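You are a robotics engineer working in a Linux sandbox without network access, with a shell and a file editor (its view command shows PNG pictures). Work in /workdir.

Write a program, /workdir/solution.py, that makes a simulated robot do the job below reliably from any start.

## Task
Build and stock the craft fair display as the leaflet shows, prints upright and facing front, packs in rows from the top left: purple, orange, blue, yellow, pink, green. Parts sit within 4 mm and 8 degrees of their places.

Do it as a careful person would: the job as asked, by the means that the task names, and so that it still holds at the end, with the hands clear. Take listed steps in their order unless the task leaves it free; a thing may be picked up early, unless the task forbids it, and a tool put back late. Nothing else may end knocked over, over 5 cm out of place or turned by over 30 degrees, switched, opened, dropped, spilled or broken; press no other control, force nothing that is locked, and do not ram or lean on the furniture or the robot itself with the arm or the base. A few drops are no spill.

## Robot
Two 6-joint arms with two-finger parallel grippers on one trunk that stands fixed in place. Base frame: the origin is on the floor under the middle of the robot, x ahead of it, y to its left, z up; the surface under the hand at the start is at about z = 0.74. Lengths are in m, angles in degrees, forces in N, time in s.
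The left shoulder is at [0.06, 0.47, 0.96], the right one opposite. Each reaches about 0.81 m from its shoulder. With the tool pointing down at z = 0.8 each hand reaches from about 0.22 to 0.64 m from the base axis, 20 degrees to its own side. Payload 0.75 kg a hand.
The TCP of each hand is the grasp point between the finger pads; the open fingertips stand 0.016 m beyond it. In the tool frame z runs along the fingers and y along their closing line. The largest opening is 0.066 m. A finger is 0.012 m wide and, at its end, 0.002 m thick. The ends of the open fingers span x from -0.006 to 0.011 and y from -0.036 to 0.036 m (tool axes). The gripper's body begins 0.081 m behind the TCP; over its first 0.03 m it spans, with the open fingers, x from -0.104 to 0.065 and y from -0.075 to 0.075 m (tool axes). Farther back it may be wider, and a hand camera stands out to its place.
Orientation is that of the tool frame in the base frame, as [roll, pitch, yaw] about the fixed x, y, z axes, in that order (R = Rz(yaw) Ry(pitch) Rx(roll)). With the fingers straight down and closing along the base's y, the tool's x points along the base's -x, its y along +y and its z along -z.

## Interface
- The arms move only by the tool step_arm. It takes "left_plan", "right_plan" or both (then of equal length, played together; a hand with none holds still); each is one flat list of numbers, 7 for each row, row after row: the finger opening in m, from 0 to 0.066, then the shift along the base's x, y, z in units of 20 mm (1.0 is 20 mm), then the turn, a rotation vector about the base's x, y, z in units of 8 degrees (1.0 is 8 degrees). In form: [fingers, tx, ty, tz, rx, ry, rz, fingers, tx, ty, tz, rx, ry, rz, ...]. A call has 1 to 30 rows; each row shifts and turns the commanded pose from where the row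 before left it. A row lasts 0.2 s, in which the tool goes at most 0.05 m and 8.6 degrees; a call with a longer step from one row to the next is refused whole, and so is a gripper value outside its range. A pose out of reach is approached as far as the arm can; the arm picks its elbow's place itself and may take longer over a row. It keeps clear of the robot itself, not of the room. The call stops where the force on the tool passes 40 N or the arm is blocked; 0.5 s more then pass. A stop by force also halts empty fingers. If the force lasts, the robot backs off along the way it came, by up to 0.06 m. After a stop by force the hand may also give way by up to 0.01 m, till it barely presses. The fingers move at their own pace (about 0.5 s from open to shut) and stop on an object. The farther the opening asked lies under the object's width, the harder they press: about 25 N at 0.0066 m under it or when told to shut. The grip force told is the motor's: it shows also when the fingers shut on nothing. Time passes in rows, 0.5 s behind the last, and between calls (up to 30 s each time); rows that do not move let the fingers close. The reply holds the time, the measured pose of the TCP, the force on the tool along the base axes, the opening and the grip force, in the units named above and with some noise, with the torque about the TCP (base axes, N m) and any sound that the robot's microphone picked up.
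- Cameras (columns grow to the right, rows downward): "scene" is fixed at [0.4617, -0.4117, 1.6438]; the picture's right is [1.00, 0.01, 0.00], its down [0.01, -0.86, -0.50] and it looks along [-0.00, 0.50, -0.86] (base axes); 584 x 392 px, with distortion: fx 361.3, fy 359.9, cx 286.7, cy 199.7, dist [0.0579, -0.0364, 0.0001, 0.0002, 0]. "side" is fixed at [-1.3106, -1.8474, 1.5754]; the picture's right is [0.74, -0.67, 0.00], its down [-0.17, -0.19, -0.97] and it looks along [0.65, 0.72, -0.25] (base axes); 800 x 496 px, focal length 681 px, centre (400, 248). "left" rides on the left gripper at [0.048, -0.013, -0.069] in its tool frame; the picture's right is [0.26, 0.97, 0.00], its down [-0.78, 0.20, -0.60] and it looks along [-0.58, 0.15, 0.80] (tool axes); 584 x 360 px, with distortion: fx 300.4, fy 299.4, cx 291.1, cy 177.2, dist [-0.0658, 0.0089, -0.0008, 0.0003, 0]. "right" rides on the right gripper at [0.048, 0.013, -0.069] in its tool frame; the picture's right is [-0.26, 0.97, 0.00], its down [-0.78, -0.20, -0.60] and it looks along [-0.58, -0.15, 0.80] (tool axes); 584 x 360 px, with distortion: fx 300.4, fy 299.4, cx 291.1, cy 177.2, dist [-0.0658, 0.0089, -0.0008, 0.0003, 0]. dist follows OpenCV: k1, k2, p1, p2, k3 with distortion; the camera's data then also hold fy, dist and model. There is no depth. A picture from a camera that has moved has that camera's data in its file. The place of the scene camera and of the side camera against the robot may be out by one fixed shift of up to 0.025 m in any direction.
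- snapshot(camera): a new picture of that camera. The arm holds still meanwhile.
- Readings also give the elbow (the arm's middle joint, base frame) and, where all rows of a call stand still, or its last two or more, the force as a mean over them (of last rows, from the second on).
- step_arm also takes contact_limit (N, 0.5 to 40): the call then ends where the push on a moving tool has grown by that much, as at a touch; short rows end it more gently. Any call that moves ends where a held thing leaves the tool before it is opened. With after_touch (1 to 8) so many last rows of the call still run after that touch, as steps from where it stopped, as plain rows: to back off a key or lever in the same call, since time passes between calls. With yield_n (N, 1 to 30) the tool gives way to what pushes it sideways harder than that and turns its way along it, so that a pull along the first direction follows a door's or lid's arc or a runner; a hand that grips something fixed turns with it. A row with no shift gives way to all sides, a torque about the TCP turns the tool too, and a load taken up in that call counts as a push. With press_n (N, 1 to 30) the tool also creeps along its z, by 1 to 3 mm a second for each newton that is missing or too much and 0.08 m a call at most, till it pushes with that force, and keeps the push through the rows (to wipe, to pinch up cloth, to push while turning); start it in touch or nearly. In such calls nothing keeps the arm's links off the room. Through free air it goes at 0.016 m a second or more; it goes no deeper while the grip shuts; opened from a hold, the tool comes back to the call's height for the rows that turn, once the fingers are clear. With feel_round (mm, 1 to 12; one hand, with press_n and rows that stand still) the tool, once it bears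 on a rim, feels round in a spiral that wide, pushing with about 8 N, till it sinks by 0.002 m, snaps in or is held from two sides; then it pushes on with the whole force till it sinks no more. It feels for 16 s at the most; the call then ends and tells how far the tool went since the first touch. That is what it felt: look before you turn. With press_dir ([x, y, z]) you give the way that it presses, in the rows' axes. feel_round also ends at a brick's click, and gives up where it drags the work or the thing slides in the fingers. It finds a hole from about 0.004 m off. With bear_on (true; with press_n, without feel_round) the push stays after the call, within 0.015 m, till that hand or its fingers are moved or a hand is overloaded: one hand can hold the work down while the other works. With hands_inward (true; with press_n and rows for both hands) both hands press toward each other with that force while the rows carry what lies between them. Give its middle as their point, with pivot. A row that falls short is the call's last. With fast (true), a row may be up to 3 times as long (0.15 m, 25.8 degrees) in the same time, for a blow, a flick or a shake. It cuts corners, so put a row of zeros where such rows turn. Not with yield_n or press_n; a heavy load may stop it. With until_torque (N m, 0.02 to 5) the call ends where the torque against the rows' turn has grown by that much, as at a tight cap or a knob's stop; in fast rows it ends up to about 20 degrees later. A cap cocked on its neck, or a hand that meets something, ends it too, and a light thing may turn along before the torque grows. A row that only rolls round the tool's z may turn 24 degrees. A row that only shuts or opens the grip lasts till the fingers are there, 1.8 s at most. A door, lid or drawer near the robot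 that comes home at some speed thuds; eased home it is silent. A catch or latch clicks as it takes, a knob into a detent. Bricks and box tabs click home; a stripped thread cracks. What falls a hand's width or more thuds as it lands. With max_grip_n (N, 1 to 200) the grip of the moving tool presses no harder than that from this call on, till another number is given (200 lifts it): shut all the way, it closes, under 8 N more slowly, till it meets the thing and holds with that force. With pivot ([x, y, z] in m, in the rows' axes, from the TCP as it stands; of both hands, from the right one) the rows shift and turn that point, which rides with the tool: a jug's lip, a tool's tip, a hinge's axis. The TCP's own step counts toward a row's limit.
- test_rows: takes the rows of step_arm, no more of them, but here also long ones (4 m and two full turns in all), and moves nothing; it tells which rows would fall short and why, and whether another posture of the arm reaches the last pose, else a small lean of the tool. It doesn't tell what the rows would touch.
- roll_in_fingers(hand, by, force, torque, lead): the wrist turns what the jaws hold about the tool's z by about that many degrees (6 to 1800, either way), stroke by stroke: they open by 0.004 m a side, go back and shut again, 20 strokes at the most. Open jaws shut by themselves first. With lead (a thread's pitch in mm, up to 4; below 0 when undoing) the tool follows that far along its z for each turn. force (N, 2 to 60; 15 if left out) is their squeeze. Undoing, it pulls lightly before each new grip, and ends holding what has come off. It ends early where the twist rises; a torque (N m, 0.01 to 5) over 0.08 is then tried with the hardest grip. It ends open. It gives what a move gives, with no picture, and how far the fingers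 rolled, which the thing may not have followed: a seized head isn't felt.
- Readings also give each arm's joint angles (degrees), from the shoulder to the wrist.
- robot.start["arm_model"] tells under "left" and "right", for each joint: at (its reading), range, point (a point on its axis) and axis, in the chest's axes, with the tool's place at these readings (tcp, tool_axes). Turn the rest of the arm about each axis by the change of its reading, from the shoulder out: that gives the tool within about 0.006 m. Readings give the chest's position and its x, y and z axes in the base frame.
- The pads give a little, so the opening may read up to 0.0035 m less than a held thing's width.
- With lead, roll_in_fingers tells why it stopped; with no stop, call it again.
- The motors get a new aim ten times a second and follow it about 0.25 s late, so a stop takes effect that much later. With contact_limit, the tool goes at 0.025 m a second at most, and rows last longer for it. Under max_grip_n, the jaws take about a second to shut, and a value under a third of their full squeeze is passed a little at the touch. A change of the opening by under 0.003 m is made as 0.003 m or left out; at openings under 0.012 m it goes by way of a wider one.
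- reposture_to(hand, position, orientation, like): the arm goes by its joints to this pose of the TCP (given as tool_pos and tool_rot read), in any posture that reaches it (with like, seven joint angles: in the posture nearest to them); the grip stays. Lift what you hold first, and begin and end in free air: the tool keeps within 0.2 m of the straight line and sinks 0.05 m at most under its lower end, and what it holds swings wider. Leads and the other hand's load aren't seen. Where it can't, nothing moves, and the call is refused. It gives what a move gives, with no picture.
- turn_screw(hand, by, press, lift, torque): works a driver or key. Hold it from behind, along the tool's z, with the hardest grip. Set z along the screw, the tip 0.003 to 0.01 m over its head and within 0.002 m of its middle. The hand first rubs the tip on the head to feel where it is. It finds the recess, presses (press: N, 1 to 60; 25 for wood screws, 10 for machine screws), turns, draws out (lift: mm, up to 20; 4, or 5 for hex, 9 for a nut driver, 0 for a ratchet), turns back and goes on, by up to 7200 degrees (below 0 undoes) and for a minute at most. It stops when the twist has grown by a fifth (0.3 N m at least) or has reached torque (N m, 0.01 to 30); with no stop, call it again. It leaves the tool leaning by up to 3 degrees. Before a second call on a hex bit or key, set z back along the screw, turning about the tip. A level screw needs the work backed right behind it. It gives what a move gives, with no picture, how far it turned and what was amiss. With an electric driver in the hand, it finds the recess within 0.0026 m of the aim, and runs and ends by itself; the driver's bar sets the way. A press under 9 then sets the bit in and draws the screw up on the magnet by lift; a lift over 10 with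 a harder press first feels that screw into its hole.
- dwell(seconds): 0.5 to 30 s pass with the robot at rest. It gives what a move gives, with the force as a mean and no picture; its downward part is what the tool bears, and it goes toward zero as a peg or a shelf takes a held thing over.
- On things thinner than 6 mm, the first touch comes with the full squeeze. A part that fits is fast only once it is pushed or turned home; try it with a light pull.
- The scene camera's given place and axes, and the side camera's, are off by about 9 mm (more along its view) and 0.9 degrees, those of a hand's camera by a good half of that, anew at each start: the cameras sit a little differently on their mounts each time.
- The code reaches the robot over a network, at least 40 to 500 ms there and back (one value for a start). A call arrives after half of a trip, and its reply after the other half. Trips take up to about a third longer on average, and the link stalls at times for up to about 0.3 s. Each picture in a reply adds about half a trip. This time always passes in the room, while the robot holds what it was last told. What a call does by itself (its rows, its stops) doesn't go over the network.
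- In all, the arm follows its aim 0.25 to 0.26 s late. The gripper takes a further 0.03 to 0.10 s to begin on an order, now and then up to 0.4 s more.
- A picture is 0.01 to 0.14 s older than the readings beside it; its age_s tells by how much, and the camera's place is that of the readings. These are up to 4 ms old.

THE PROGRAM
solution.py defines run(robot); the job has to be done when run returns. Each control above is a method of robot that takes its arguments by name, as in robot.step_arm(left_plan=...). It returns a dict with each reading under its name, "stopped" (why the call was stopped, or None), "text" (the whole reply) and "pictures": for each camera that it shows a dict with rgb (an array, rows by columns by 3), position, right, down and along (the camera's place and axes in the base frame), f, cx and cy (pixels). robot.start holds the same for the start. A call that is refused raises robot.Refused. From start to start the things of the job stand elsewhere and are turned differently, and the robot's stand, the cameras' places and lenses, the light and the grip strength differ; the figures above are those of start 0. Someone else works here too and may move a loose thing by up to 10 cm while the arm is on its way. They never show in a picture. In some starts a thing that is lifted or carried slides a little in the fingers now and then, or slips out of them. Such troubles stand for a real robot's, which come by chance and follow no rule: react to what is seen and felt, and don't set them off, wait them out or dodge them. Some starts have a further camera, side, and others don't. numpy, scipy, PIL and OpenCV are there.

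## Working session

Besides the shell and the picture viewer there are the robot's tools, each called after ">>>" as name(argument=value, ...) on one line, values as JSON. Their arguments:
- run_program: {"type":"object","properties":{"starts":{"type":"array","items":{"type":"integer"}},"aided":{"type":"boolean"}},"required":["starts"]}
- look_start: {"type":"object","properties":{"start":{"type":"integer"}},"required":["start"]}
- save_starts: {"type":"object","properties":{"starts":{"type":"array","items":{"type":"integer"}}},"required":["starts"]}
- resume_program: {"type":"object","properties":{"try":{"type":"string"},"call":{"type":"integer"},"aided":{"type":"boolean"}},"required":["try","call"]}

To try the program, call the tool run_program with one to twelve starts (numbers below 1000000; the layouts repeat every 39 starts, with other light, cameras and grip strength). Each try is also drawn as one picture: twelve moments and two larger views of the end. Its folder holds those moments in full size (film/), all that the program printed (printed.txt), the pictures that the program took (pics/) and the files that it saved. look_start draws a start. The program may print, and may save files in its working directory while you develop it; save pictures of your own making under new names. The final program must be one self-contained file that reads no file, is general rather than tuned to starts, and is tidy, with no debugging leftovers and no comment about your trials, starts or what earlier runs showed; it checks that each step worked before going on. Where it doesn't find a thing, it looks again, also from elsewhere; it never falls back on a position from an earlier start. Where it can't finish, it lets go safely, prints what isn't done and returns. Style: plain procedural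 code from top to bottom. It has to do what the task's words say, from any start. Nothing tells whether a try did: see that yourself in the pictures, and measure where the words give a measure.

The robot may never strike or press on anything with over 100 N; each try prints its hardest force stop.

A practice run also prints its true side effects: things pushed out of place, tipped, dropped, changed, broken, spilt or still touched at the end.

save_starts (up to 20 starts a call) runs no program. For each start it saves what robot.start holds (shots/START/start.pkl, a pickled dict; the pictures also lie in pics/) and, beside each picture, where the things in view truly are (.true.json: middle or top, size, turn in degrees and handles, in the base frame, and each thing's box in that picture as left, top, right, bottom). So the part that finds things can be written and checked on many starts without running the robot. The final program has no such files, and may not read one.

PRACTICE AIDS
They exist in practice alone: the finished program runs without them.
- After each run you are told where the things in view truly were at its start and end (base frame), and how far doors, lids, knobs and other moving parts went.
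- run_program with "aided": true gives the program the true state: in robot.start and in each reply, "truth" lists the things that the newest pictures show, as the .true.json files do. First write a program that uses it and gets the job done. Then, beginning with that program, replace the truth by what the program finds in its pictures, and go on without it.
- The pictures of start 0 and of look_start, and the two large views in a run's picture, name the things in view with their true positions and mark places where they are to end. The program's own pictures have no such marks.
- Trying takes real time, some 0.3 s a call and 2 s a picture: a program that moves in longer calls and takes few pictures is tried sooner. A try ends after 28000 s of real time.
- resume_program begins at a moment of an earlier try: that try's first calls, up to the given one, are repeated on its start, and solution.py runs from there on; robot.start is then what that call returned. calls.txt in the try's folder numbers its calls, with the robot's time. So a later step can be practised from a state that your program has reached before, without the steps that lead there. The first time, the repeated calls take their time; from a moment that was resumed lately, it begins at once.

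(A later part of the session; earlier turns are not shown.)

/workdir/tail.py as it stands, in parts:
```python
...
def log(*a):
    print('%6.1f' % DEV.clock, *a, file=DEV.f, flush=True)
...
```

>>> run_program(starts=[42], aided=true)

```text
start 42: the program ran to its end; ended at 602 s after 231 calls; force stops 0; side effects: none; picture: runs/021_start42/film.png
truly, at the start (base frame, m): stepped side middle [0.511, -0.149, 0.831], turned -90.0 degrees; stepped side middle [0.511, -0.197, 0.831], turned -90.0 degrees; slotted shelf middle [0.341, 0.382, 0.759], turned 113.0 degrees; slotted shelf middle [0.435, 0.368, 0.759], turned -90.0 degrees; slotted shelf middle [0.49, 0.366, 0.759], turned -92.0 degrees; navy sign middle [0.58, 0.366, 0.782], turned -90.0 degrees; pink sticker pack middle [0.57, -0.259, 0.781], turned -90.0 degrees; green sticker pack middle [0.38, -0.337, 0.781], turned -90.0 degrees; blue sticker pack middle [0.57, -0.337, 0.781], turned -90.0 degrees; yellow sticker pack middle [0.475, -0.259, 0.781], turned -90.0 degrees; purple sticker pack middle [0.38, -0.259, 0.781], turned -90.0 degrees; orange sticker pack middle [0.475, -0.337, 0.781], turned -90.0 degrees; price tag middle [0.365, 0.186, 0.78], turned -90.0 degrees; purple tester spray middle [0.317, -0.085, 0.799], turned -83.0 degrees; display board middle [0.465, 0.056, 0.752], turned -90.0 degrees; display base middle [0.495, 0.056, 0.755], turned -90.0 degrees
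truly, at the end (base frame, m): stepped side middle [0.495, 0.141, 0.831], turned -90.0 degrees; stepped side middle [0.495, -0.029, 0.831], turned -90.0 degrees; slotted shelf middle [0.341, 0.382, 0.759], turned 113.0 degrees; slotted shelf middle [0.435, 0.368, 0.759], turned -90.0 degrees; slotted shelf middle [0.447, 0.057, 0.78], turned -90.0 degrees; navy sign middle [0.58, 0.366, 0.782], turned -90.0 degrees; pink sticker pack middle [0.57, -0.259, 0.781], turned -90.0 degrees; green sticker pack middle [0.38, -0.337, 0.781], turned -90.0 degrees; blue sticker pack middle [0.57, -0.337, 0.781], turned -90.0 degrees; yellow sticker pack middle [0.475, -0.259, 0.781], turned -90.0 degrees; purple sticker pack middle [0.38, -0.259, 0.781], turned -90.0 degrees; orange sticker pack middle [0.475, -0.337, 0.781], turned -90.0 degrees; price tag middle [0.365, 0.186, 0.78], turned -90.0 degrees; purple tester spray middle [0.317, -0.085, 0.799], turned -83.0 degrees; display base middle [0.495, 0.056, 0.755], turned -90.0 degrees; display board middle [0.465, 0.056, 0.752], turned -90.0 degrees
left side: the side 1 has slipped out
right side: the side 2 has slipped out
bottom shelf: the shelf 1 has slipped out
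bottom shelf: the shelf 1 has slipped out
enough
sim 601 s, real 871 s, cpu 183 s, from 04:26:03, calls 228, done 3
```

>>> run_program(starts=[19,30,31,35,37,44,47,52,41,43,45,46], aided=true)

```text
start 19: the program ran to its end; ended at 241 s after 105 calls; force stops 0; side effects: stand shelf2 is still touched; picture: runs/022_start19/film.png
truly, at the start (base frame, m): stepped side middle [0.511, -0.099, 0.831], turned -90.0 degrees; stepped side middle [0.511, -0.147, 0.831], turned -90.0 degrees; slotted shelf middle [0.364, 0.474, 0.759], turned 100.0 degrees; slotted shelf middle [0.434, 0.466, 0.759], turned 88.0 degrees; slotted shelf middle [0.49, 0.416, 0.759], turned -92.0 degrees; navy sign middle [0.58, 0.416, 0.782], turned -90.0 degrees; pink sticker pack middle [0.57, -0.209, 0.781], turned -90.0 degrees; green sticker pack middle [0.38, -0.287, 0.781], turned -90.0 degrees; blue sticker pack middle [0.57, -0.287, 0.781], turned -90.0 degrees; yellow sticker pack middle [0.475, -0.209, 0.781], turned -90.0 degrees; purple sticker pack middle [0.38, -0.209, 0.781], turned -90.0 degrees; orange sticker pack middle [0.475, -0.287, 0.781], turned -90.0 degrees; price tag middle [0.365, 0.236, 0.78], turned -90.0 degrees; purple tester spray middle [0.338, 0.063, 0.799], turned -65.0 degrees; display board middle [0.465, 0.106, 0.752], turned -90.0 degrees; display base middle [0.495, 0.106, 0.755], turned -90.0 degrees
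truly, at the end (base frame, m): stepped side middle [0.495, 0.191, 0.831], turned -90.0 degrees; stepped side middle [0.495, 0.021, 0.831], turned -90.0 degrees; slotted shelf middle [0.364, 0.474, 0.759], turned 100.0 degrees; slotted shelf middle [0.434, 0.466, 0.759], turned 88.0 degrees; slotted shelf middle [0.49, 0.417, 0.784], turned -92.0 degrees; navy sign middle [0.58, 0.416, 0.782], turned -90.0 degrees; pink sticker pack middle [0.57, -0.209, 0.781], turned -90.0 degrees; green sticker pack middle [0.38, -0.287, 0.781], turned -90.0 degrees; blue sticker pack middle [0.57, -0.287, 0.781], turned -90.0 degrees; yellow sticker pack middle [0.475, -0.209, 0.781], turned -90.0 degrees; purple sticker pack middle [0.38, -0.209, 0.781], turned -90.0 degrees; orange sticker pack middle [0.475, -0.287, 0.781], turned -90.0 degrees; price tag middle [0.365, 0.236, 0.78], turned -90.0 degrees; purple tester spray middle [0.338, 0.063, 0.799], turned -65.0 degrees; display board middle [0.465, 0.106, 0.752], turned -90.0 degrees; display base middle [0.495, 0.106, 0.755], turned -90.0 degrees
left side: stopped: DEV DROP
right side: stopped: DEV DROP
n _do_job(world, jobs, job)
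  File "solution.py", line 2206, in do_job
    carry(world, plan, job, ends)
    ~~~~~^^^^^^^^^^^^^^^^^^^^^^^^
  File "solution.py", line 2167, in carry
    bring(world, place, ends)
    ~~~~~^^^^^^^^^^^^^^^^^^^^
  File "solution.py", line 2114, in bring
    return put_in(world, holder(world), job, plan.way)
  File "solution.py", line 2455, in g
    try: return f(*a, **kw)
                ~^^^^^^^^^^
  File "solution.py", line 1994, in put_in
    move(world)
    ~~~~^^^^^^^
  File "solution.py", line 1792, in move
    stopped = play(world, touching)
  File "solution.py", line 2444, in play
    r = _play(world, touching)
  File "solution.py", line 898, in play
    reply = world.robot.step_arm(**{arm.name + '_plan': [float(v) for row in arm.rows[first:first + 30] for v in row]
                                    for arm in moving})
  File "solution.py", line 2403, in call
    rep = getattr(s.r, name)(**kw); DEV.n += 1
           ~~~~~~~~~~~~^^
Refused: plan must be a list of 7 to 210 entries

sim 240 s, real 612 s, cpu 63 s, from 04:42:23, calls 102, done 2

start 30: the program ran to its end; ended at 506 s after 212 calls; force stops 0; side effects: none; picture: runs/022_start30/film.png
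truly, at the start (base frame, m): stepped side middle [0.511, -0.149, 0.831], turned -90.0 degrees; stepped side middle [0.511, -0.197, 0.831], turned -90.0 degrees; slotted shelf middle [0.493, 0.35, 0.759], turned -98.0 degrees; slotted shelf middle [0.435, 0.368, 0.759], turned -90.0 degrees; slotted shelf middle [0.326, 0.2, 0.759], turned 89.0 degrees; navy sign middle [0.58, 0.366, 0.782], turned -90.0 degrees; pink sticker pack middle [0.57, -0.259, 0.781], turned -90.0 degrees; green sticker pack middle [0.38, -0.337, 0.781], turned -90.0 degrees; blue sticker pack middle [0.57, -0.337, 0.781], turned -90.0 degrees; yellow sticker pack middle [0.475, -0.259, 0.781], turned -90.0 degrees; purple sticker pack middle [0.38, -0.259, 0.781], turned -90.0 degrees; orange sticker pack middle [0.475, -0.337, 0.781], turned -90.0 degrees; price tag middle [0.365, 0.186, 0.78], turned -90.0 degrees; purple tester spray middle [0.327, -0.068, 0.799], turned 20.0 degrees; display base middle [0.495, 0.056, 0.755], turned -90.0 degrees; display board middle [0.465, 0.056, 0.752], turned -90.0 degrees
truly, at the end (base frame, m): stepped side middle [0.496, 0.141, 0.831], turned -90.0 degrees; stepped side middle [0.496, -0.029, 0.831], turned -90.0 degrees; slotted shelf middle [0.447, 0.056, 0.78], turned -90.0 degrees; slotted shelf middle [0.435, 0.368, 0.759], turned -90.0 degrees; slotted shelf middle [0.326, 0.2, 0.759], turned 89.0 degrees; navy sign middle [0.58, 0.366, 0.782], turned -90.0 degrees; pink sticker pack middle [0.57, -0.259, 0.781], turned -90.0 degrees; green sticker pack middle [0.38, -0.337, 0.781], turned -90.0 degrees; blue sticker pack middle [0.57, -0.337, 0.781], turned -90.0 degrees; yellow sticker pack middle [0.475, -0.259, 0.781], turned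 -90.0 degrees; purple sticker pack middle [0.38, -0.259, 0.781], turned -90.0 degrees; orange sticker pack middle [0.475, -0.337, 0.781], turned -90.0 degrees; price tag middle [0.365, 0.186, 0.78], turned -90.0 degrees; purple tester spray middle [0.327, -0.068, 0.799], turned 20.0 degrees; display board middle [0.465, 0.056, 0.752], turned -90.0 degrees; display base middle [0.495, 0.056, 0.755], turned -90.0 degrees
left side: the side 1 has slipped out
left side: the grip on the side 1 has missed
right side: stopped: DEV DROP
bottom shelf: the shelf 1 has slipped out
enough
sim 506 s, real 1068 s, cpu 160 s, from 04:42:29, calls 209, done 3

start 31: the program ran to its end; ended at 396 s after 184 calls; force stops 0; side effects: none; picture: runs/022_start31/film.png
truly, at the start (base frame, m): stepped side middle [0.511, -0.149, 0.831], turned -90.0 degrees; stepped side middle [0.511, -0.197, 0.831], turned -90.0 degrees; slotted shelf middle [0.323, 0.371, 0.759], turned -121.0 degrees; slotted shelf middle [0.435, 0.368, 0.759], turned -90.0 degrees; slotted shelf middle [0.49, 0.366, 0.759], turned -92.0 degrees; navy sign middle [0.58, 0.366, 0.782], turned -90.0 degrees; pink sticker pack middle [0.57, -0.259, 0.781], turned -90.0 degrees; green sticker pack middle [0.38, -0.337, 0.781], turned -90.0 degrees; blue sticker pack middle [0.57, -0.337, 0.781], turned -90.0 degrees; yellow sticker pack middle [0.475, -0.259, 0.781], turned -90.0 degrees; purple sticker pack middle [0.38, -0.259, 0.781], turned -90.0 degrees; orange sticker pack middle [0.475, -0.337, 0.781], turned -90.0 degrees; price tag middle [0.365, 0.186, 0.78], turned -90.0 degrees; purple tester spray middle [0.398, -0.196, 0.799], turned 178.0 degrees; display board middle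 [0.465, 0.056, 0.752], turned -90.0 degrees; display base middle [0.495, 0.056, 0.755], turned -90.0 degrees
truly, at the end (base frame, m): stepped side middle [0.493, -0.031, 0.831], turned -90.0 degrees; stepped side middle [0.495, 0.139, 0.831], turned -90.0 degrees; slotted shelf middle [0.323, 0.371, 0.759], turned -121.0 degrees; slotted shelf middle [0.446, 0.053, 0.78], turned 90.0 degrees; slotted shelf middle [0.49, 0.366, 0.759], turned -92.0 degrees; navy sign middle [0.58, 0.366, 0.782], turned -90.0 degrees; pink sticker pack middle [0.57, -0.259, 0.781], turned -90.0 degrees; green sticker pack middle [0.38, -0.337, 0.781], turned -90.0 degrees; blue sticker pack middle [0.57, -0.337, 0.781], turned -90.0 degrees; yellow sticker pack middle [0.475, -0.259, 0.781], turned -90.0 degrees; purple sticker pack middle [0.38, -0.259, 0.781], turned -90.0 degrees; orange sticker pack middle [0.475, -0.337, 0.781], turned -90.0 degrees; price tag middle [0.365, 0.186, 0.78], turned -90.0 degrees; purple tester spray middle [0.399, -0.196, 0.799], turned 178.0 degrees; display base middle [0.493, 0.054, 0.755], turned -90.0 degrees; display board middle [0.465, 0.056, 0.752], turned -90.0 degrees
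left side: the side 2 has slipped out
right side: stopped: DEV DROP
bottom shelf: the shelf 1 has slipped out
enough
sim 396 s, real 906 s, cpu 123 s, from 04:43:03, calls 181, done 3

start 35: the program ran to its end; ended at 323 s after 135 calls; force stops 0; side effects: none; picture: runs/022_start35/film.png
truly, at the start (base frame, m): stepped side middle [0.511, -0.149, 0.831], turned -90.0 degrees; stepped side middle [0.511, -0.197, 0.831], turned -90.0 degrees; slotted shelf middle [0.368, 0.408, 0.759], turned 85.0 degrees; slotted shelf middle [0.435, 0.368, 0.759], turned -90.0 degrees; slotted shelf middle [0.482, 0.354, 0.759], turned 85.0 degrees; navy sign middle [0.58, 0.366, 0.782], turned -90.0 degrees; pink sticker pack middle [0.57, -0.259, 0.781], turned -90.0 degrees; green sticker pack middle [0.38, -0.337, 0.781], turned -90.0 degrees; blue sticker pack middle [0.57, -0.337, 0.781], turned -90.0 degrees; yellow sticker pack middle [0.475, -0.259, 0.781], turned -90.0 degrees; purple sticker pack middle [0.38, -0.259, 0.781], turned -90.0 degrees; orange sticker pack middle [0.475, -0.337, 0.781], turned -90.0 degrees; price tag middle [0.365, 0.186, 0.78], turned -90.0 degrees; purple tester spray middle [0.327, 0.054, 0.799], turned 60.0 degrees; display base middle [0.495, 0.056, 0.755], turned -90.0 degrees; display board middle [0.465, 0.056, 0.752], turned -90.0 degrees
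truly, at the end (base frame, m): stepped side middle [0.496, 0.141, 0.831], turned -90.0 degrees; stepped side middle [0.496, -0.03, 0.832], turned -90.0 degrees; slotted shelf middle [0.368, 0.408, 0.759], turned 85.0 degrees; slotted shelf middle [0.435, 0.368, 0.759], turned -90.0 degrees; slotted shelf middle [0.448, 0.055, 0.78], turned 90.0 degrees; navy sign middle [0.58, 0.366, 0.782], turned -90.0 degrees; pink sticker pack middle [0.57, -0.259, 0.781], turned -90.0 degrees; green sticker pack middle [0.38, -0.337, 0.781], turned -90.0 degrees; blue sticker pack middle [0.57, -0.337, 0.781], turned -90.0 degrees; yellow sticker pack middle [0.475, -0.259, 0.781], turned -90.0 degrees; purple sticker pack middle [0.38, -0.259, 0.781], turned -90.0 degrees; orange sticker pack middle [0.475, -0.337, 0.781], turned -90.0 degrees; price tag middle [0.365, 0.186, 0.78], turned -90.0 degrees; purple tester spray middle [0.327, 0.054, 0.799], turned 60.0 degrees; display base middle [0.495, 0.056, 0.755], turned -90.0 degrees; display board middle [0.465, 0.056, 0.752], turned -90.0 degrees
left side: stopped: DEV DROP
right side: stopped: DEV DROP
bottom shelf: the shelf 1 has slipped out
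enough
sim 322 s, real 747 s, cpu 91 s, from 04:42:57, calls 132, done 3

start 37: the program ran to its end; ended at 297 s after 149 calls; force stops 0; side effects: none; picture: runs/022_start37/film.png
truly, at the start (base frame, m): stepped side middle [0.511, -0.149, 0.831], turned -90.0 degrees; stepped side middle [0.511, -0.197, 0.831], turned -90.0 degrees; slotted shelf middle [0.316, 0.427, 0.759], turned -99.0 degrees; slotted shelf middle [0.443, 0.422, 0.759], turned 91.0 degrees; slotted shelf middle [0.521, 0.359, 0.759], turned 82.0 degrees; navy sign middle [0.58, 0.366, 0.782], turned -90.0 degrees; pink sticker pack middle [0.57, -0.259, 0.781], turned -90.0 degrees; green sticker pack middle [0.38, -0.337, 0.781], turned -90.0 degrees; blue sticker pack middle [0.57, -0.337, 0.781], turned -90.0 degrees; yellow sticker pack middle [0.475, -0.259, 0.781], turned -90.0 degrees; purple sticker pack middle [0.38, -0.259, 0.781], turned -90.0 degrees; orange sticker pack middle [0.475, -0.337, 0.781], turned -90.0 degrees; price tag middle [0.365, 0.186, 0.78], turned -90.0 degrees; purple tester spray middle [0.38, 0.013, 0.799], turned 98.0 degrees; display board middle [0.465, 0.056, 0.752], turned -90.0 degrees; display base middle [0.495, 0.056, 0.755], turned -90.0 degrees
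truly, at the end (base frame, m): stepped side middle [0.496, 0.141, 0.831], turned -90.0 degrees; stepped side middle [0.496, -0.029, 0.831], turned -90.0 degrees; slotted shelf middle [0.316, 0.427, 0.759], turned -99.0 degrees; slotted shelf middle [0.448, 0.056, 0.78], turned 90.0 degrees; slotted shelf middle [0.492, 0.384, 0.759], turned 85.0 degrees; navy sign middle [0.58, 0.366, 0.782], turned -90.0 degrees; pink sticker pack middle [0.57, -0.259, 0.781], turned -90.0 degrees; green sticker pack middle [0.38, -0.337, 0.781], turned -90.0 degrees; blue sticker pack middle [0.57, -0.337, 0.781], turned -90.0 degrees; yellow sticker pack middle [0.475, -0.259, 0.781], turned -90.0 degrees; purple sticker pack middle [0.38, -0.259, 0.781], turned -90.0 degrees; orange sticker pack middle [0.475, -0.337, 0.781], turned -90.0 degrees; price tag middle [0.365, 0.186, 0.78], turned -90.0 degrees; purple tester spray middle [0.38, 0.013, 0.799], turned 98.0 degrees; display base middle [0.495, 0.056, 0.755], turned -90.0 degrees; display board middle [0.465, 0.056, 0.752], turned -90.0 degrees
left side: stopped: DEV DROP
right side: stopped: DEV DROP
bottom shelf: the shelf 2 has slipped out
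enough
sim 297 s, real 740 s, cpu 94 s, from 04:43:02, calls 146, done 3

start 44: the program ran to its end; ended at 523 s after 196 calls; force stops 0; side effects: none; picture: runs/022_start44/film.png
truly, at the start (base frame, m): stepped side middle [0.511, -0.149, 0.831], turned -90.0 degrees; stepped side middle [0.511, -0.197, 0.831], turned -90.0 degrees; slotted shelf middle [0.331, 0.425, 0.759], turned 103.0 degrees; slotted shelf middle [0.435, 0.368, 0.759], turned -90.0 degrees; slotted shelf middle [0.531, 0.39, 0.759], turned -88.0 degrees; navy sign middle [0.58, 0.366, 0.782], turned -90.0 degrees; pink sticker pack middle [0.57, -0.259, 0.781], turned -90.0 degrees; green sticker pack middle [0.38, -0.337, 0.781], turned -90.0 degrees; blue sticker pack middle [0.57, -0.337, 0.781], turned -90.0 degrees; yellow sticker pack middle [0.475, -0.259, 0.781], turned -90.0 degrees; purple sticker pack middle [0.38, -0.259, 0.781], turned -90.0 degrees; orange sticker pack middle [0.475, -0.337, 0.781], turned -90.0 degrees; price tag middle [0.365, 0.186, 0.78], turned -90.0 degrees; purple tester spray middle [0.309, -0.34, 0.799], turned 142.0 degrees; display board middle [0.465, 0.056, 0.752], turned -90.0 degrees; display base middle [0.495, 0.056, 0.755], turned -90.0 degrees
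truly, at the end (base frame, m): stepped side middle [0.495, 0.141, 0.831], turned -90.0 degrees; stepped side middle [0.496, -0.029, 0.831], turned -90.0 degrees; slotted shelf middle [0.331, 0.425, 0.759], turned 103.0 degrees; slotted shelf middle [0.447, 0.057, 0.78], turned -90.0 degrees; slotted shelf middle [0.531, 0.39, 0.759], turned -88.0 degrees; navy sign middle [0.58, 0.366, 0.782], turned -90.0 degrees; pink sticker pack middle [0.57, -0.259, 0.781], turned -90.0 degrees; green sticker pack middle [0.38, -0.337, 0.781], turned -90.0 degrees; blue sticker pack middle [0.57, -0.337, 0.781], turned -90.0 degrees; yellow sticker pack middle [0.475, -0.259, 0.781], turned -90.0 degrees; purple sticker pack middle [0.38, -0.259, 0.781], turned -90.0 degrees; orange sticker pack middle [0.475, -0.337, 0.781], turned -90.0 degrees; price tag middle [0.365, 0.186, 0.78], turned -90.0 degrees; purple tester spray middle [0.309, -0.34, 0.799], turned 142.0 degrees; display base middle [0.495, 0.056, 0.755], turned -90.0 degrees; display board middle [0.465, 0.056, 0.752], turned -90.0 degrees
left side: the side 1 has slipped out
right side: the side 2 has slipped out
bottom shelf: the shelf 1 has slipped out
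enough
sim 522 s, real 1028 s, cpu 150 s, from 04:41:53, calls 193, done 3

start 47: the program ran to its end; ended at 742 s after 267 calls; force stops 0; side effects: stand cheek1 is still touched; picture: runs/022_start47/film.png
truly, at the start (base frame, m): stepped side middle [0.511, -0.149, 0.831], turned -90.0 degrees; stepped side middle [0.511, -0.197, 0.831], turned -90.0 degrees; slotted shelf middle [0.38, 0.37, 0.759], turned -88.0 degrees; slotted shelf middle [0.321, 0.362, 0.759], turned -91.0 degrees; slotted shelf middle [0.498, 0.353, 0.759], turned -57.0 degrees; navy sign middle [0.58, 0.366, 0.782], turned -90.0 degrees; pink sticker pack middle [0.57, -0.259, 0.781], turned -90.0 degrees; green sticker pack middle [0.38, -0.337, 0.781], turned -90.0 degrees; blue sticker pack middle [0.57, -0.337, 0.781], turned -90.0 degrees; yellow sticker pack middle [0.475, -0.259, 0.781], turned -90.0 degrees; purple sticker pack middle [0.38, -0.259, 0.781], turned -90.0 degrees; orange sticker pack middle [0.475, -0.337, 0.781], turned -90.0 degrees; price tag middle [0.365, 0.186, 0.78], turned -90.0 degrees; purple tester spray middle [0.325, -0.35, 0.799], turned 17.0 degrees; display board middle [0.465, 0.056, 0.752], turned -90.0 degrees; display base middle [0.495, 0.056, 0.755], turned -90.0 degrees
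truly, at the end (base frame, m): stepped side middle [0.471, 0.091, 0.765], turned -21.0 degrees; stepped side middle [0.497, 0.14, 0.87], turned -90.0 degrees; slotted shelf middle [0.38, 0.37, 0.759], turned -88.0 degrees; slotted shelf middle [0.321, 0.362, 0.759], turned -91.0 degrees; slotted shelf middle [0.498, 0.353, 0.759], turned -58.0 degrees; navy sign middle [0.58, 0.366, 0.782], turned -90.0 degrees; pink sticker pack middle [0.57, -0.259, 0.781], turned -90.0 degrees; green sticker pack middle [0.38, -0.337, 0.781], turned -90.0 degrees; blue sticker pack middle [0.57, -0.337, 0.781], turned -90.0 degrees; yellow sticker pack middle [0.475, -0.259, 0.781], turned -90.0 degrees; purple sticker pack middle [0.38, -0.259, 0.781], turned -90.0 degrees; orange sticker pack middle [0.475, -0.337, 0.781], turned -90.0 degrees; price tag middle [0.365, 0.186, 0.78], turned -90.0 degrees; purple tester spray middle [0.325, -0.35, 0.799], turned 17.0 degrees; display base middle [0.496, 0.055, 0.755], turned -90.0 degrees; display board middle [0.465, 0.056, 0.752], turned -90.0 degrees
left side: the side 1 has slipped out
left side: the part is not found
left side: the part is not found
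left side: the side 2 does not go in
left side: the side 2 does not go in
withdrawing: no way to bring the side 2 to its place
withdrawing: no way to bring the side 2 to its place
withdrawing: no way to bring the side 2 to its place
Not done: left side, right side, bottom shelf, middle shelf, top shelf, sign, purple pack, orange pack, blue pack, yellow pack, pink pack, green pack, tester spray, price tag
sim 741 s, real 1581 s, cpu 300 s, from 04:41:55, calls 266, done 0

start 52: the program ran to its end; ended at 576 s after 252 calls; force stops 0; side effects: none; picture: runs/022_start52/film.png
truly, at the start (base frame, m): stepped side middle [0.511, -0.149, 0.831], turned -90.0 degrees; stepped side middle [0.511, -0.197, 0.831], turned -90.0 degrees; slotted shelf middle [0.333, 0.375, 0.759], turned 60.0 degrees; slotted shelf middle [0.448, 0.379, 0.759], turned -91.0 degrees; slotted shelf middle [0.49, 0.366, 0.759], turned -92.0 degrees; navy sign middle [0.58, 0.366, 0.782], turned -90.0 degrees; pink sticker pack middle [0.57, -0.259, 0.781], turned -90.0 degrees; green sticker pack middle [0.38, -0.337, 0.781], turned -90.0 degrees; blue sticker pack middle [0.57, -0.337, 0.781], turned -90.0 degrees; yellow sticker pack middle [0.475, -0.259, 0.781], turned -90.0 degrees; purple sticker pack middle [0.38, -0.259, 0.781], turned -90.0 degrees; orange sticker pack middle [0.475, -0.337, 0.781], turned -90.0 degrees; price tag middle [0.365, 0.186, 0.78], turned -90.0 degrees; purple tester spray middle [0.615, -0.084, 0.799], turned -124.0 degrees; display board middle [0.465, 0.056, 0.752], turned -90.0 degrees; display base middle [0.495, 0.056, 0.755], turned -90.0 degrees
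truly, at the end (base frame, m): stepped side middle [0.496, 0.14, 0.831], turned -90.0 degrees; stepped side middle [0.496, -0.03, 0.831], turned -90.0 degrees; slotted shelf middle [0.448, 0.055, 0.78], turned 90.0 degrees; slotted shelf middle [0.448, 0.379, 0.759], turned -91.0 degrees; slotted shelf middle [0.49, 0.366, 0.759], turned -92.0 degrees; navy sign middle [0.58, 0.366, 0.782], turned -90.0 degrees; pink sticker pack middle [0.57, -0.259, 0.781], turned -90.0 degrees; green sticker pack middle [0.38, -0.337, 0.781], turned -90.0 degrees; blue sticker pack middle [0.57, -0.337, 0.781], turned -90.0 degrees; yellow sticker pack middle [0.475, -0.259, 0.781], turned -90.0 degrees; purple sticker pack middle [0.38, -0.259, 0.781], turned -90.0 degrees; orange sticker pack middle [0.475, -0.337, 0.781], turned -90.0 degrees; price tag middle [0.365, 0.186, 0.78], turned -90.0 degrees; purple tester spray middle [0.615, -0.084, 0.799], turned -124.0 degrees; display base middle [0.495, 0.055, 0.755], turned -90.0 degrees; display board middle [0.465, 0.056, 0.752], turned -90.0 degrees
left side: the side 1 has slipped out
right side: the side 2 has slipped out
bottom shelf: the shelf 3 has slipped out
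enough
sim 576 s, real 1150 s, cpu 160 s, from 04:41:54, calls 249, done 3

start 41: the program ran to its end; ended at 354 s after 156 calls; force stops 1, the hardest at 48 N; side effects: none; picture: runs/022_start41/film.png
truly, at the start (base frame, m): stepped side middle [0.511, -0.149, 0.831], turned -90.0 degrees; stepped side middle [0.511, -0.197, 0.831], turned -90.0 degrees; slotted shelf middle [0.38, 0.37, 0.759], turned -88.0 degrees; slotted shelf middle [0.325, 0.27, 0.759], turned -95.0 degrees; slotted shelf middle [0.469, 0.467, 0.759], turned -103.0 degrees; navy sign middle [0.58, 0.366, 0.782], turned -90.0 degrees; pink sticker pack middle [0.57, -0.259, 0.781], turned -90.0 degrees; green sticker pack middle [0.38, -0.337, 0.781], turned -90.0 degrees; blue sticker pack middle [0.57, -0.337, 0.781], turned -90.0 degrees; yellow sticker pack middle [0.475, -0.259, 0.781], turned -90.0 degrees; purple sticker pack middle [0.38, -0.259, 0.781], turned -90.0 degrees; orange sticker pack middle [0.475, -0.337, 0.781], turned -90.0 degrees; price tag middle [0.365, 0.186, 0.78], turned -90.0 degrees; purple tester spray middle [0.354, 0.05, 0.799], turned -18.0 degrees; display board middle [0.465, 0.056, 0.752], turned -90.0 degrees; display base middle [0.495, 0.056, 0.755], turned -90.0 degrees
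truly, at the end (base frame, m): stepped side middle [0.496, 0.141, 0.831], turned -90.0 degrees; stepped side middle [0.496, -0.03, 0.831], turned -90.0 degrees; slotted shelf middle [0.38, 0.37, 0.759], turned -88.0 degrees; slotted shelf middle [0.325, 0.27, 0.759], turned -95.0 degrees; slotted shelf middle [0.486, 0.375, 0.759], turned -103.0 degrees; navy sign middle [0.58, 0.366, 0.782], turned -90.0 degrees; pink sticker pack middle [0.57, -0.259, 0.781], turned -90.0 degrees; green sticker pack middle [0.38, -0.337, 0.781], turned -90.0 degrees; blue sticker pack middle [0.57, -0.337, 0.781], turned -90.0 degrees; yellow sticker pack middle [0.475, -0.259, 0.781], turned -90.0 degrees; purple sticker pack middle [0.38, -0.259, 0.781], turned -90.0 degrees; orange sticker pack middle [0.475, -0.337, 0.781], turned -90.0 degrees; price tag middle [0.365, 0.186, 0.78], turned -90.0 degrees; purple tester spray middle [0.354, 0.049, 0.799], turned -18.0 degrees
left side: stopped: DEV DROP
right side: the side 2 has slipped out
bottom shelf: the grip on the shelf 2 has missed
bottom shelf: stopped: stopped in row 1 (left hand): the force on the tool passed its limit at 48 N (the readings are from after the stop); the commanded pose is now the measured one
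bottom shelf: the shelf 2 is not seen where it was
bottom shelf: the shelf 2 is not seen where it was
bottom shelf: the shelf 2 is not seen where it was
Not done: bottom shelf, middle shelf, top shelf, sign, purple pack, orange pack, blue pack, yellow pack, pink pack, green pack, tester spray, price tag
sim 354 s, real 815 s, cpu 119 s, from 04:41:56, calls 154, done 2

start 43: the program ran to its end; ended at 359 s after 140 calls; force stops 2, the hardest at 41 N; side effects: none; picture: runs/022_start43/film.png
truly, at the start (base frame, m): stepped side middle [0.511, -0.149, 0.831], turned -90.0 degrees; stepped side middle [0.511, -0.197, 0.831], turned -90.0 degrees; slotted shelf middle [0.349, 0.371, 0.759], turned 75.0 degrees; slotted shelf middle [0.545, 0.411, 0.759], turned 90.0 degrees; slotted shelf middle [0.623, 0.444, 0.759], turned -95.0 degrees; navy sign middle [0.58, 0.366, 0.782], turned -90.0 degrees; pink sticker pack middle [0.57, -0.259, 0.781], turned -90.0 degrees; green sticker pack middle [0.38, -0.337, 0.781], turned -90.0 degrees; blue sticker pack middle [0.57, -0.337, 0.781], turned -90.0 degrees; yellow sticker pack middle [0.475, -0.259, 0.781], turned -90.0 degrees; purple sticker pack middle [0.38, -0.259, 0.781], turned -90.0 degrees; orange sticker pack middle [0.475, -0.337, 0.781], turned -90.0 degrees; price tag middle [0.365, 0.186, 0.78], turned -90.0 degrees; purple tester spray middle [0.357, -0.11, 0.799], turned -170.0 degrees; display base middle [0.495, 0.056, 0.755], turned -90.0 degrees; display board middle [0.465, 0.056, 0.752], turned -90.0 degrees
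truly, at the end (base frame, m): stepped side middle [0.511, -0.148, 0.831], turned -90.0 degrees; stepped side middle [0.538, -0.241, 0.793], turned -90.0 degrees; slotted shelf middle [0.349, 0.371, 0.759], turned 75.0 degrees; slotted shelf middle [0.545, 0.411, 0.759], turned 90.0 degrees; slotted shelf middle [0.623, 0.444, 0.759], turned -95.0 degrees; navy sign middle [0.58, 0.366, 0.782], turned -90.0 degrees; pink sticker pack middle [0.572, -0.26, 0.781], turned -90.0 degrees; green sticker pack middle [0.38, -0.337, 0.781], turned -90.0 degrees; blue sticker pack middle [0.57, -0.337, 0.781], turned -90.0 degrees; yellow sticker pack middle [0.475, -0.259, 0.781], turned -90.0 degrees; purple sticker pack middle [0.38, -0.259, 0.781], turned -90.0 degrees; orange sticker pack middle [0.475, -0.337, 0.781], turned -90.0 degrees; price tag middle [0.365, 0.186, 0.78], turned -90.0 degrees; purple tester spray middle [0.357, -0.11, 0.799], turned -170.0 degrees
left side: the side 2 has slipped out
left side: stopped: stopped in row 5 (right hand): the force on the tool passed its limit at 40 N (the readings are from after the stop); the commanded pose is now the measured one
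left side: the side 1 is not seen where it was
left side: stopped: out of reach
left side: stopped: out of reach
Not done: left side, right side, bottom shelf, middle shelf, top shelf, sign, purple pack, orange pack, blue pack, yellow pack, pink pack, green pack, tester spray, price tag
sim 359 s, real 855 s, cpu 123 s, from 04:42:29, calls 139, done 0

start 45: the program ran to its end; ended at 346 s after 151 calls; force stops 0; side effects: none; picture: runs/022_start45/film.png
truly, at the start (base frame, m): stepped side middle [0.461, -0.049, 0.831], turned -90.0 degrees; stepped side middle [0.461, -0.097, 0.831], turned -90.0 degrees; slotted shelf middle [0.599, 0.535, 0.75], turned -90.0 degrees; slotted shelf middle [0.385, 0.468, 0.759], turned -90.0 degrees; slotted shelf middle [0.476, 0.55, 0.759], turned 78.0 degrees; navy sign middle [0.53, 0.466, 0.782], turned -90.0 degrees; pink sticker pack middle [0.52, -0.159, 0.781], turned -90.0 degrees; green sticker pack middle [0.33, -0.237, 0.781], turned -90.0 degrees; blue sticker pack middle [0.52, -0.237, 0.781], turned -90.0 degrees; yellow sticker pack middle [0.425, -0.159, 0.781], turned -90.0 degrees; purple sticker pack middle [0.33, -0.159, 0.781], turned -90.0 degrees; orange sticker pack middle [0.425, -0.237, 0.781], turned -90.0 degrees; price tag middle [0.315, 0.286, 0.78], turned -90.0 degrees; purple tester spray middle [0.57, 0.019, 0.799], turned -24.0 degrees; blue mask filter middle [0.69, -0.62, 0.903], its own corners [[0.645, -0.564, 0.903], [0.655, -0.683, 0.903], [0.735, -0.676, 0.903], [0.725, -0.557, 0.903]], 100% lying open; display base middle [0.445, 0.156, 0.755], turned -90.0 degrees
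truly, at the end (base frame, m): stepped side middle [0.62, 0.022, 0.771], turned -65.0 degrees; stepped side middle [0.447, 0.24, 0.831], turned -90.0 degrees; slotted shelf middle [0.599, 0.535, 0.75], turned -90.0 degrees; slotted shelf middle [0.385, 0.468, 0.759], turned -90.0 degrees; slotted shelf middle [0.476, 0.55, 0.759], turned 78.0 degrees; navy sign middle [0.53, 0.466, 0.782], turned -90.0 degrees; pink sticker pack middle [0.52, -0.159, 0.781], turned -90.0 degrees; green sticker pack middle [0.33, -0.237, 0.781], turned -90.0 degrees; blue sticker pack middle [0.52, -0.237, 0.781], turned -90.0 degrees; yellow sticker pack middle [0.425, -0.159, 0.781], turned -90.0 degrees; purple sticker pack middle [0.33, -0.159, 0.781], turned -90.0 degrees; orange sticker pack middle [0.425, -0.237, 0.781], turned -90.0 degrees; price tag middle [0.315, 0.286, 0.78], turned -90.0 degrees; purple tester spray middle [0.603, 0.09, 0.758], turned -30.0 degrees; display base middle [0.446, 0.156, 0.755], turned -90.0 degrees; blue mask filter middle [0.69, -0.62, 0.903], its own corners [[0.645, -0.564, 0.903], [0.655, -0.683, 0.903], [0.735, -0.676, 0.903], [0.725, -0.557, 0.903]], 100% lying open
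left side: the side 1 has slipped out
right side: no way to take the part
right side: no way to take the part
right side: no way to take the part
right side: no way to take the part
right side: no way to take the part
Not done: right side, bottom shelf, middle shelf, top shelf, sign, purple pack, orange pack, blue pack, yellow pack, pink pack, green pack, tester spray, price tag
sim 346 s, real 867 s, cpu 152 s, from 04:42:30, calls 150, done 1

start 46: the program ran to its end; ended at 487 s after 213 calls; force stops 0; side effects: none; picture: runs/022_start46/film.png
truly, at the start (base frame, m): stepped side middle [0.511, -0.099, 0.831], turned -90.0 degrees; stepped side middle [0.511, -0.147, 0.831], turned -90.0 degrees; slotted shelf middle [0.331, 0.266, 0.759], turned -85.0 degrees; slotted shelf middle [0.62, 0.452, 0.759], turned -88.0 degrees; slotted shelf middle [0.518, 0.479, 0.759], turned -93.0 degrees; navy sign middle [0.58, 0.416, 0.782], turned -90.0 degrees; pink sticker pack middle [0.57, -0.209, 0.781], turned -90.0 degrees; green sticker pack middle [0.38, -0.287, 0.781], turned -90.0 degrees; blue sticker pack middle [0.57, -0.287, 0.781], turned -90.0 degrees; yellow sticker pack middle [0.475, -0.209, 0.781], turned -90.0 degrees; purple sticker pack middle [0.38, -0.209, 0.781], turned -90.0 degrees; orange sticker pack middle [0.475, -0.287, 0.781], turned -90.0 degrees; price tag middle [0.365, 0.236, 0.78], turned -90.0 degrees; purple tester spray middle [0.309, -0.25, 0.799], turned 152.0 degrees; display board middle [0.465, 0.106, 0.752], turned -90.0 degrees; display base middle [0.495, 0.106, 0.755], turned -90.0 degrees
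truly, at the end (base frame, m): stepped side middle [0.496, 0.191, 0.831], turned -90.0 degrees; stepped side middle [0.495, 0.021, 0.831], turned -90.0 degrees; slotted shelf middle [0.331, 0.266, 0.759], turned -85.0 degrees; slotted shelf middle [0.447, 0.105, 0.78], turned -90.0 degrees; slotted shelf middle [0.541, 0.479, 0.759], turned -91.0 degrees; navy sign middle [0.578, 0.416, 0.782], turned -90.0 degrees; pink sticker pack middle [0.57, -0.209, 0.781], turned -90.0 degrees; green sticker pack middle [0.38, -0.287, 0.781], turned -90.0 degrees; blue sticker pack middle [0.57, -0.287, 0.781], turned -90.0 degrees; yellow sticker pack middle [0.475, -0.209, 0.781], turned -90.0 degrees; purple sticker pack middle [0.38, -0.209, 0.781], turned -90.0 degrees; orange sticker pack middle [0.475, -0.287, 0.781], turned -90.0 degrees; price tag middle [0.365, 0.236, 0.78], turned -90.0 degrees; purple tester spray middle [0.309, -0.25, 0.799], turned 152.0 degrees; display board middle [0.465, 0.106, 0.752], turned -90.0 degrees; display base middle [0.495, 0.106, 0.755], turned -90.0 degrees
left side: the side 1 has slipped out
right side: stopped: DEV DROP
bottom shelf: something has been moved
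bottom shelf: something has been moved
bottom shelf: the shelf 1 has slipped out
enough
sim 486 s, real 1031 s, cpu 180 s, from 04:43:03, calls 210, done 3
```

```bash
cd /workdir && cat > lg.sh <<'EOF'
#!/bin/bash
# lg.sh run from to [play]
f=$(ls -d /workdir/runs/$1* | head -1)/log.txt
if [ -z "$4" ]; then awk -v a=$2 -v b=$3 '$1>=a && $1<=b' $f | grep -v "play n" | cut -c1-175; else awk -v a=$2 -v b=$3 '$1>=a && $1<=b' $f | cut -c1-175; fi
EOF
chmod +x lg.sh; grep -n "DO_JOB bottom" runs/022_start41/log.txt | head -1; t=$(grep "DO_JOB bottom" runs/022_start41/log.txt | head -1 | awk '{print $1}'); ./lg.sh 022_start41 $t 400 | grep -v " look#.*known\|GET_CLEAR\|SETBACK in pick" | head -70
```

```text
157: 249.6 DO_JOB bottom shelf real 620
 249.6        side 2 placed 0.83/218 at [  0.4 -85.1   2.9   0.1  -0.1  -0.1] moved [ 0.2  0.2 -0.9  0.  -0.1  0.2]
 249.6 DO_JOB bottom shelf real 620
 249.6 PICK_UP shelf 2 left cost 4.9 lean0 sink0 w20 p[ 0  0 15] a[ 0. -0. -1.] c[ 0.  1. -0.] real 629
 249.6   SHORT left 0.6
 264.8        shelf 2 loose 0.67/148 at [ -8.4 406.6   0.2   0.5   0.2 165.7] moved [-18.2   0.4   0.1  -0.    0.2  -1.5] [ 0. -6. -6. -6.]
 264.8        shelf 1 loose 1.00/90 at [-115.   313.9   -0.    -0.     0.4    2. ] moved [-0.1 -0.1 -0.1  0.   0.4  0. ]
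 264.8        shelf 3 loose 0.00/0 at [-169.7  214.1    0.    -0.6    0.1  175. ] moved [0. 0. 0. 0. 0. 0.]
 277.7 SETBACK in do_job the grip on the shelf 2 has missed
 278.5   STOPPED stopped in row 1 (left hand): the force on the tool passed its limit at 48 N (the readings are from after the stop); the commanded pose is now the measured on
 278.5 SETBACK in get_clear stopped: stopped in row 1 (left hand): the force on the tool passed its limit at 48 N (the readings are from after the stop); the commanded pose is
 278.5 TAKE_STOCK
 282.2        REFUTED shelf 2 loose 0.22/92
 287.2        REFUTED shelf 2 loose 0.04/72
 291.0   stock 6s []
 291.0         shelf 1 loose [-114.9  313.9    0.1] [ 0. -0.  2.]
 291.0         shelf 2 loose [  9.  397.8   0.2] [ -0.   -0.3 167.1]
 291.0         shelf 3 loose [-170.   214.     0.2] [ -0.6   0.2 175.1]
 291.0         spray loose [-147.7   -3.7    0.1] [ -0.1   0.  -17.3]
 291.0 DO_JOB bottom shelf real 704
 291.0 PICK_UP shelf 2 left cost 4.9 lean0 sink0 w20 p[ 0  0 15] a[ 0. -0. -1.] c[ 0.  1. -0.] real 712
 300.1        shelf 2 loose 0.57/140 at [  8.8 397.    0.7   0.1  -0.1 167.2] moved [ 0.   0.7  0.5  0.2 -0.   0. ] [  0. -10. -13. -10.]
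 300.1        shelf 1 loose 0.99/91 at [-115.3  313.7    0.2    0.1    0.4    1.9] moved [-0.3 -0.2  0.1  0.1  0.4 -0.1]
 300.1        shelf 3 loose 0.00/0 at [-170.   214.     0.2    1.     0.2  175.1] moved [0. 0. 0. 0. 0. 0.]
 300.1 SETBACK in do_job the shelf 2 is not seen where it was
 300.1 TAKE_STOCK
 311.5   stock 5s []
 311.5         shelf 1 loose [-115.   314.3    0.1] [-0.2 -0.3  2. ]
 311.5         shelf 2 loose [  9.  397.8   0.2] [ -0.   -0.3 167.1]
 311.5         shelf 3 loose [-170.2  214.6    0.5] [ -0.9   0.1 175.1]
 311.5         spray loose [-147.9   -3.4    0.2] [  0.1   0.2 -17.6]
 311.5 DO_JOB bottom shelf real 743
 311.5 PICK_UP shelf 2 left cost 4.9 lean0 sink0 w20 p[ 0  0 15] a[ 0. -0. -1.] c[ 0.  1. -0.] real 746
 320.5        shelf 2 loose 0.53/137 at [  9.  397.8   0.2   0.   -0.4 167.1] moved [0. 0. 0. 0. 0. 0.] [  0. -10. -13. -10.]
 320.5        shelf 1 loose 1.00/75 at [-115.3  313.7    0.3    0.     0.5    1.9] moved [-0.4 -0.6  0.1  0.3  0.6 -0.2]
 320.5        shelf 3 loose 0.00/0 at [-170.2  214.6    0.5    1.4    0.1  175.1] moved [0. 0. 0. 0. 0. 0.]
 320.5 SETBACK in do_job the shelf 2 is not seen where it was
 320.5 TAKE_STOCK
 327.9   stock 5s []
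 327.9         shelf 1 loose [-115.1  314.    -0.1] [0.2 0.  2. ]
 327.9         shelf 2 loose [  8.9 397.3   0.1] [  0.2  -0.1 167.2]
 327.9         shelf 3 loose [-170.1  214.1    0.4] [ -0.2  -0.4 175.1]
 327.9         spray loose [-147.6   -4.     0.2] [ -0.3   0.  -18.5]
 327.9 DO_JOB bottom shelf real 771
 327.9 PICK_UP shelf 2 left cost 5.0 lean0 sink0 w20 p[ 0  0 15] a[ 0. -0. -1.] c[ 0.  1. -0.] real 776
 338.1        shelf 2 loose 0.55/137 at [  8.7 397.1   0.8   0.   -0.1 167.2] moved [ 0.2  0.3  0.7  0.1 -0.3  0. ] [  0. -12. -15. -11.]
 338.1        shelf 1 loose 1.00/86 at [-115.5  313.8    0.2    0.1    0.4    1.9] moved [-0.5 -0.2  0.2  0.1  0.2 -0.1]
 338.1        shelf 3 loose 0.00/0 at [-170.1  214.1    0.4    0.3   -0.6  175.1] moved [0. 0. 0. 0. 0. 0.]
 338.1 SETBACK in do_job the shelf 2 is not seen where it was
 338.1 TAKE_STOCK
 342.3        REFUTED side 2 placed 0.33/51
 346.0   stock 4s []
 346.0         shelf 1 loose [-115.   314.4    1.4] [-0.   0.7  2. ]
 346.0         shelf 2 loose [  8.5 396.9   1.3] [  0.5   0.7 166.8]
 346.0         shelf 3 loose [-170.3  214.4    0.2] [ -0.8  -0.1 175. ]
 346.0         spray loose [-148.    -3.5   -0.2] [  0.2   0.1 -18.7]
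 354.2 left errors [-0.74 -0.07  0.07 -0.17 -0.19 -0.03  0.02 -0.25 -0.16  1.24 -1.2   3.73 -0.    0.02 -0.05  0.15 -0.17  0.  ] mount [-1.65 -1.59 -2.74  0.09 -0.09 -0.22] bo
 354.2 right errors [-0.32  0.   -0.39 -0.02  0.04 -0.01 -0.47  0.42  0.27  1.9  -0.61 -0.93 -0.   -0.03  0.09 -0.35 -0.19  0.  ] mount [-3.18  5.93 -0.01  0.15 -0.18  0.04] b
```

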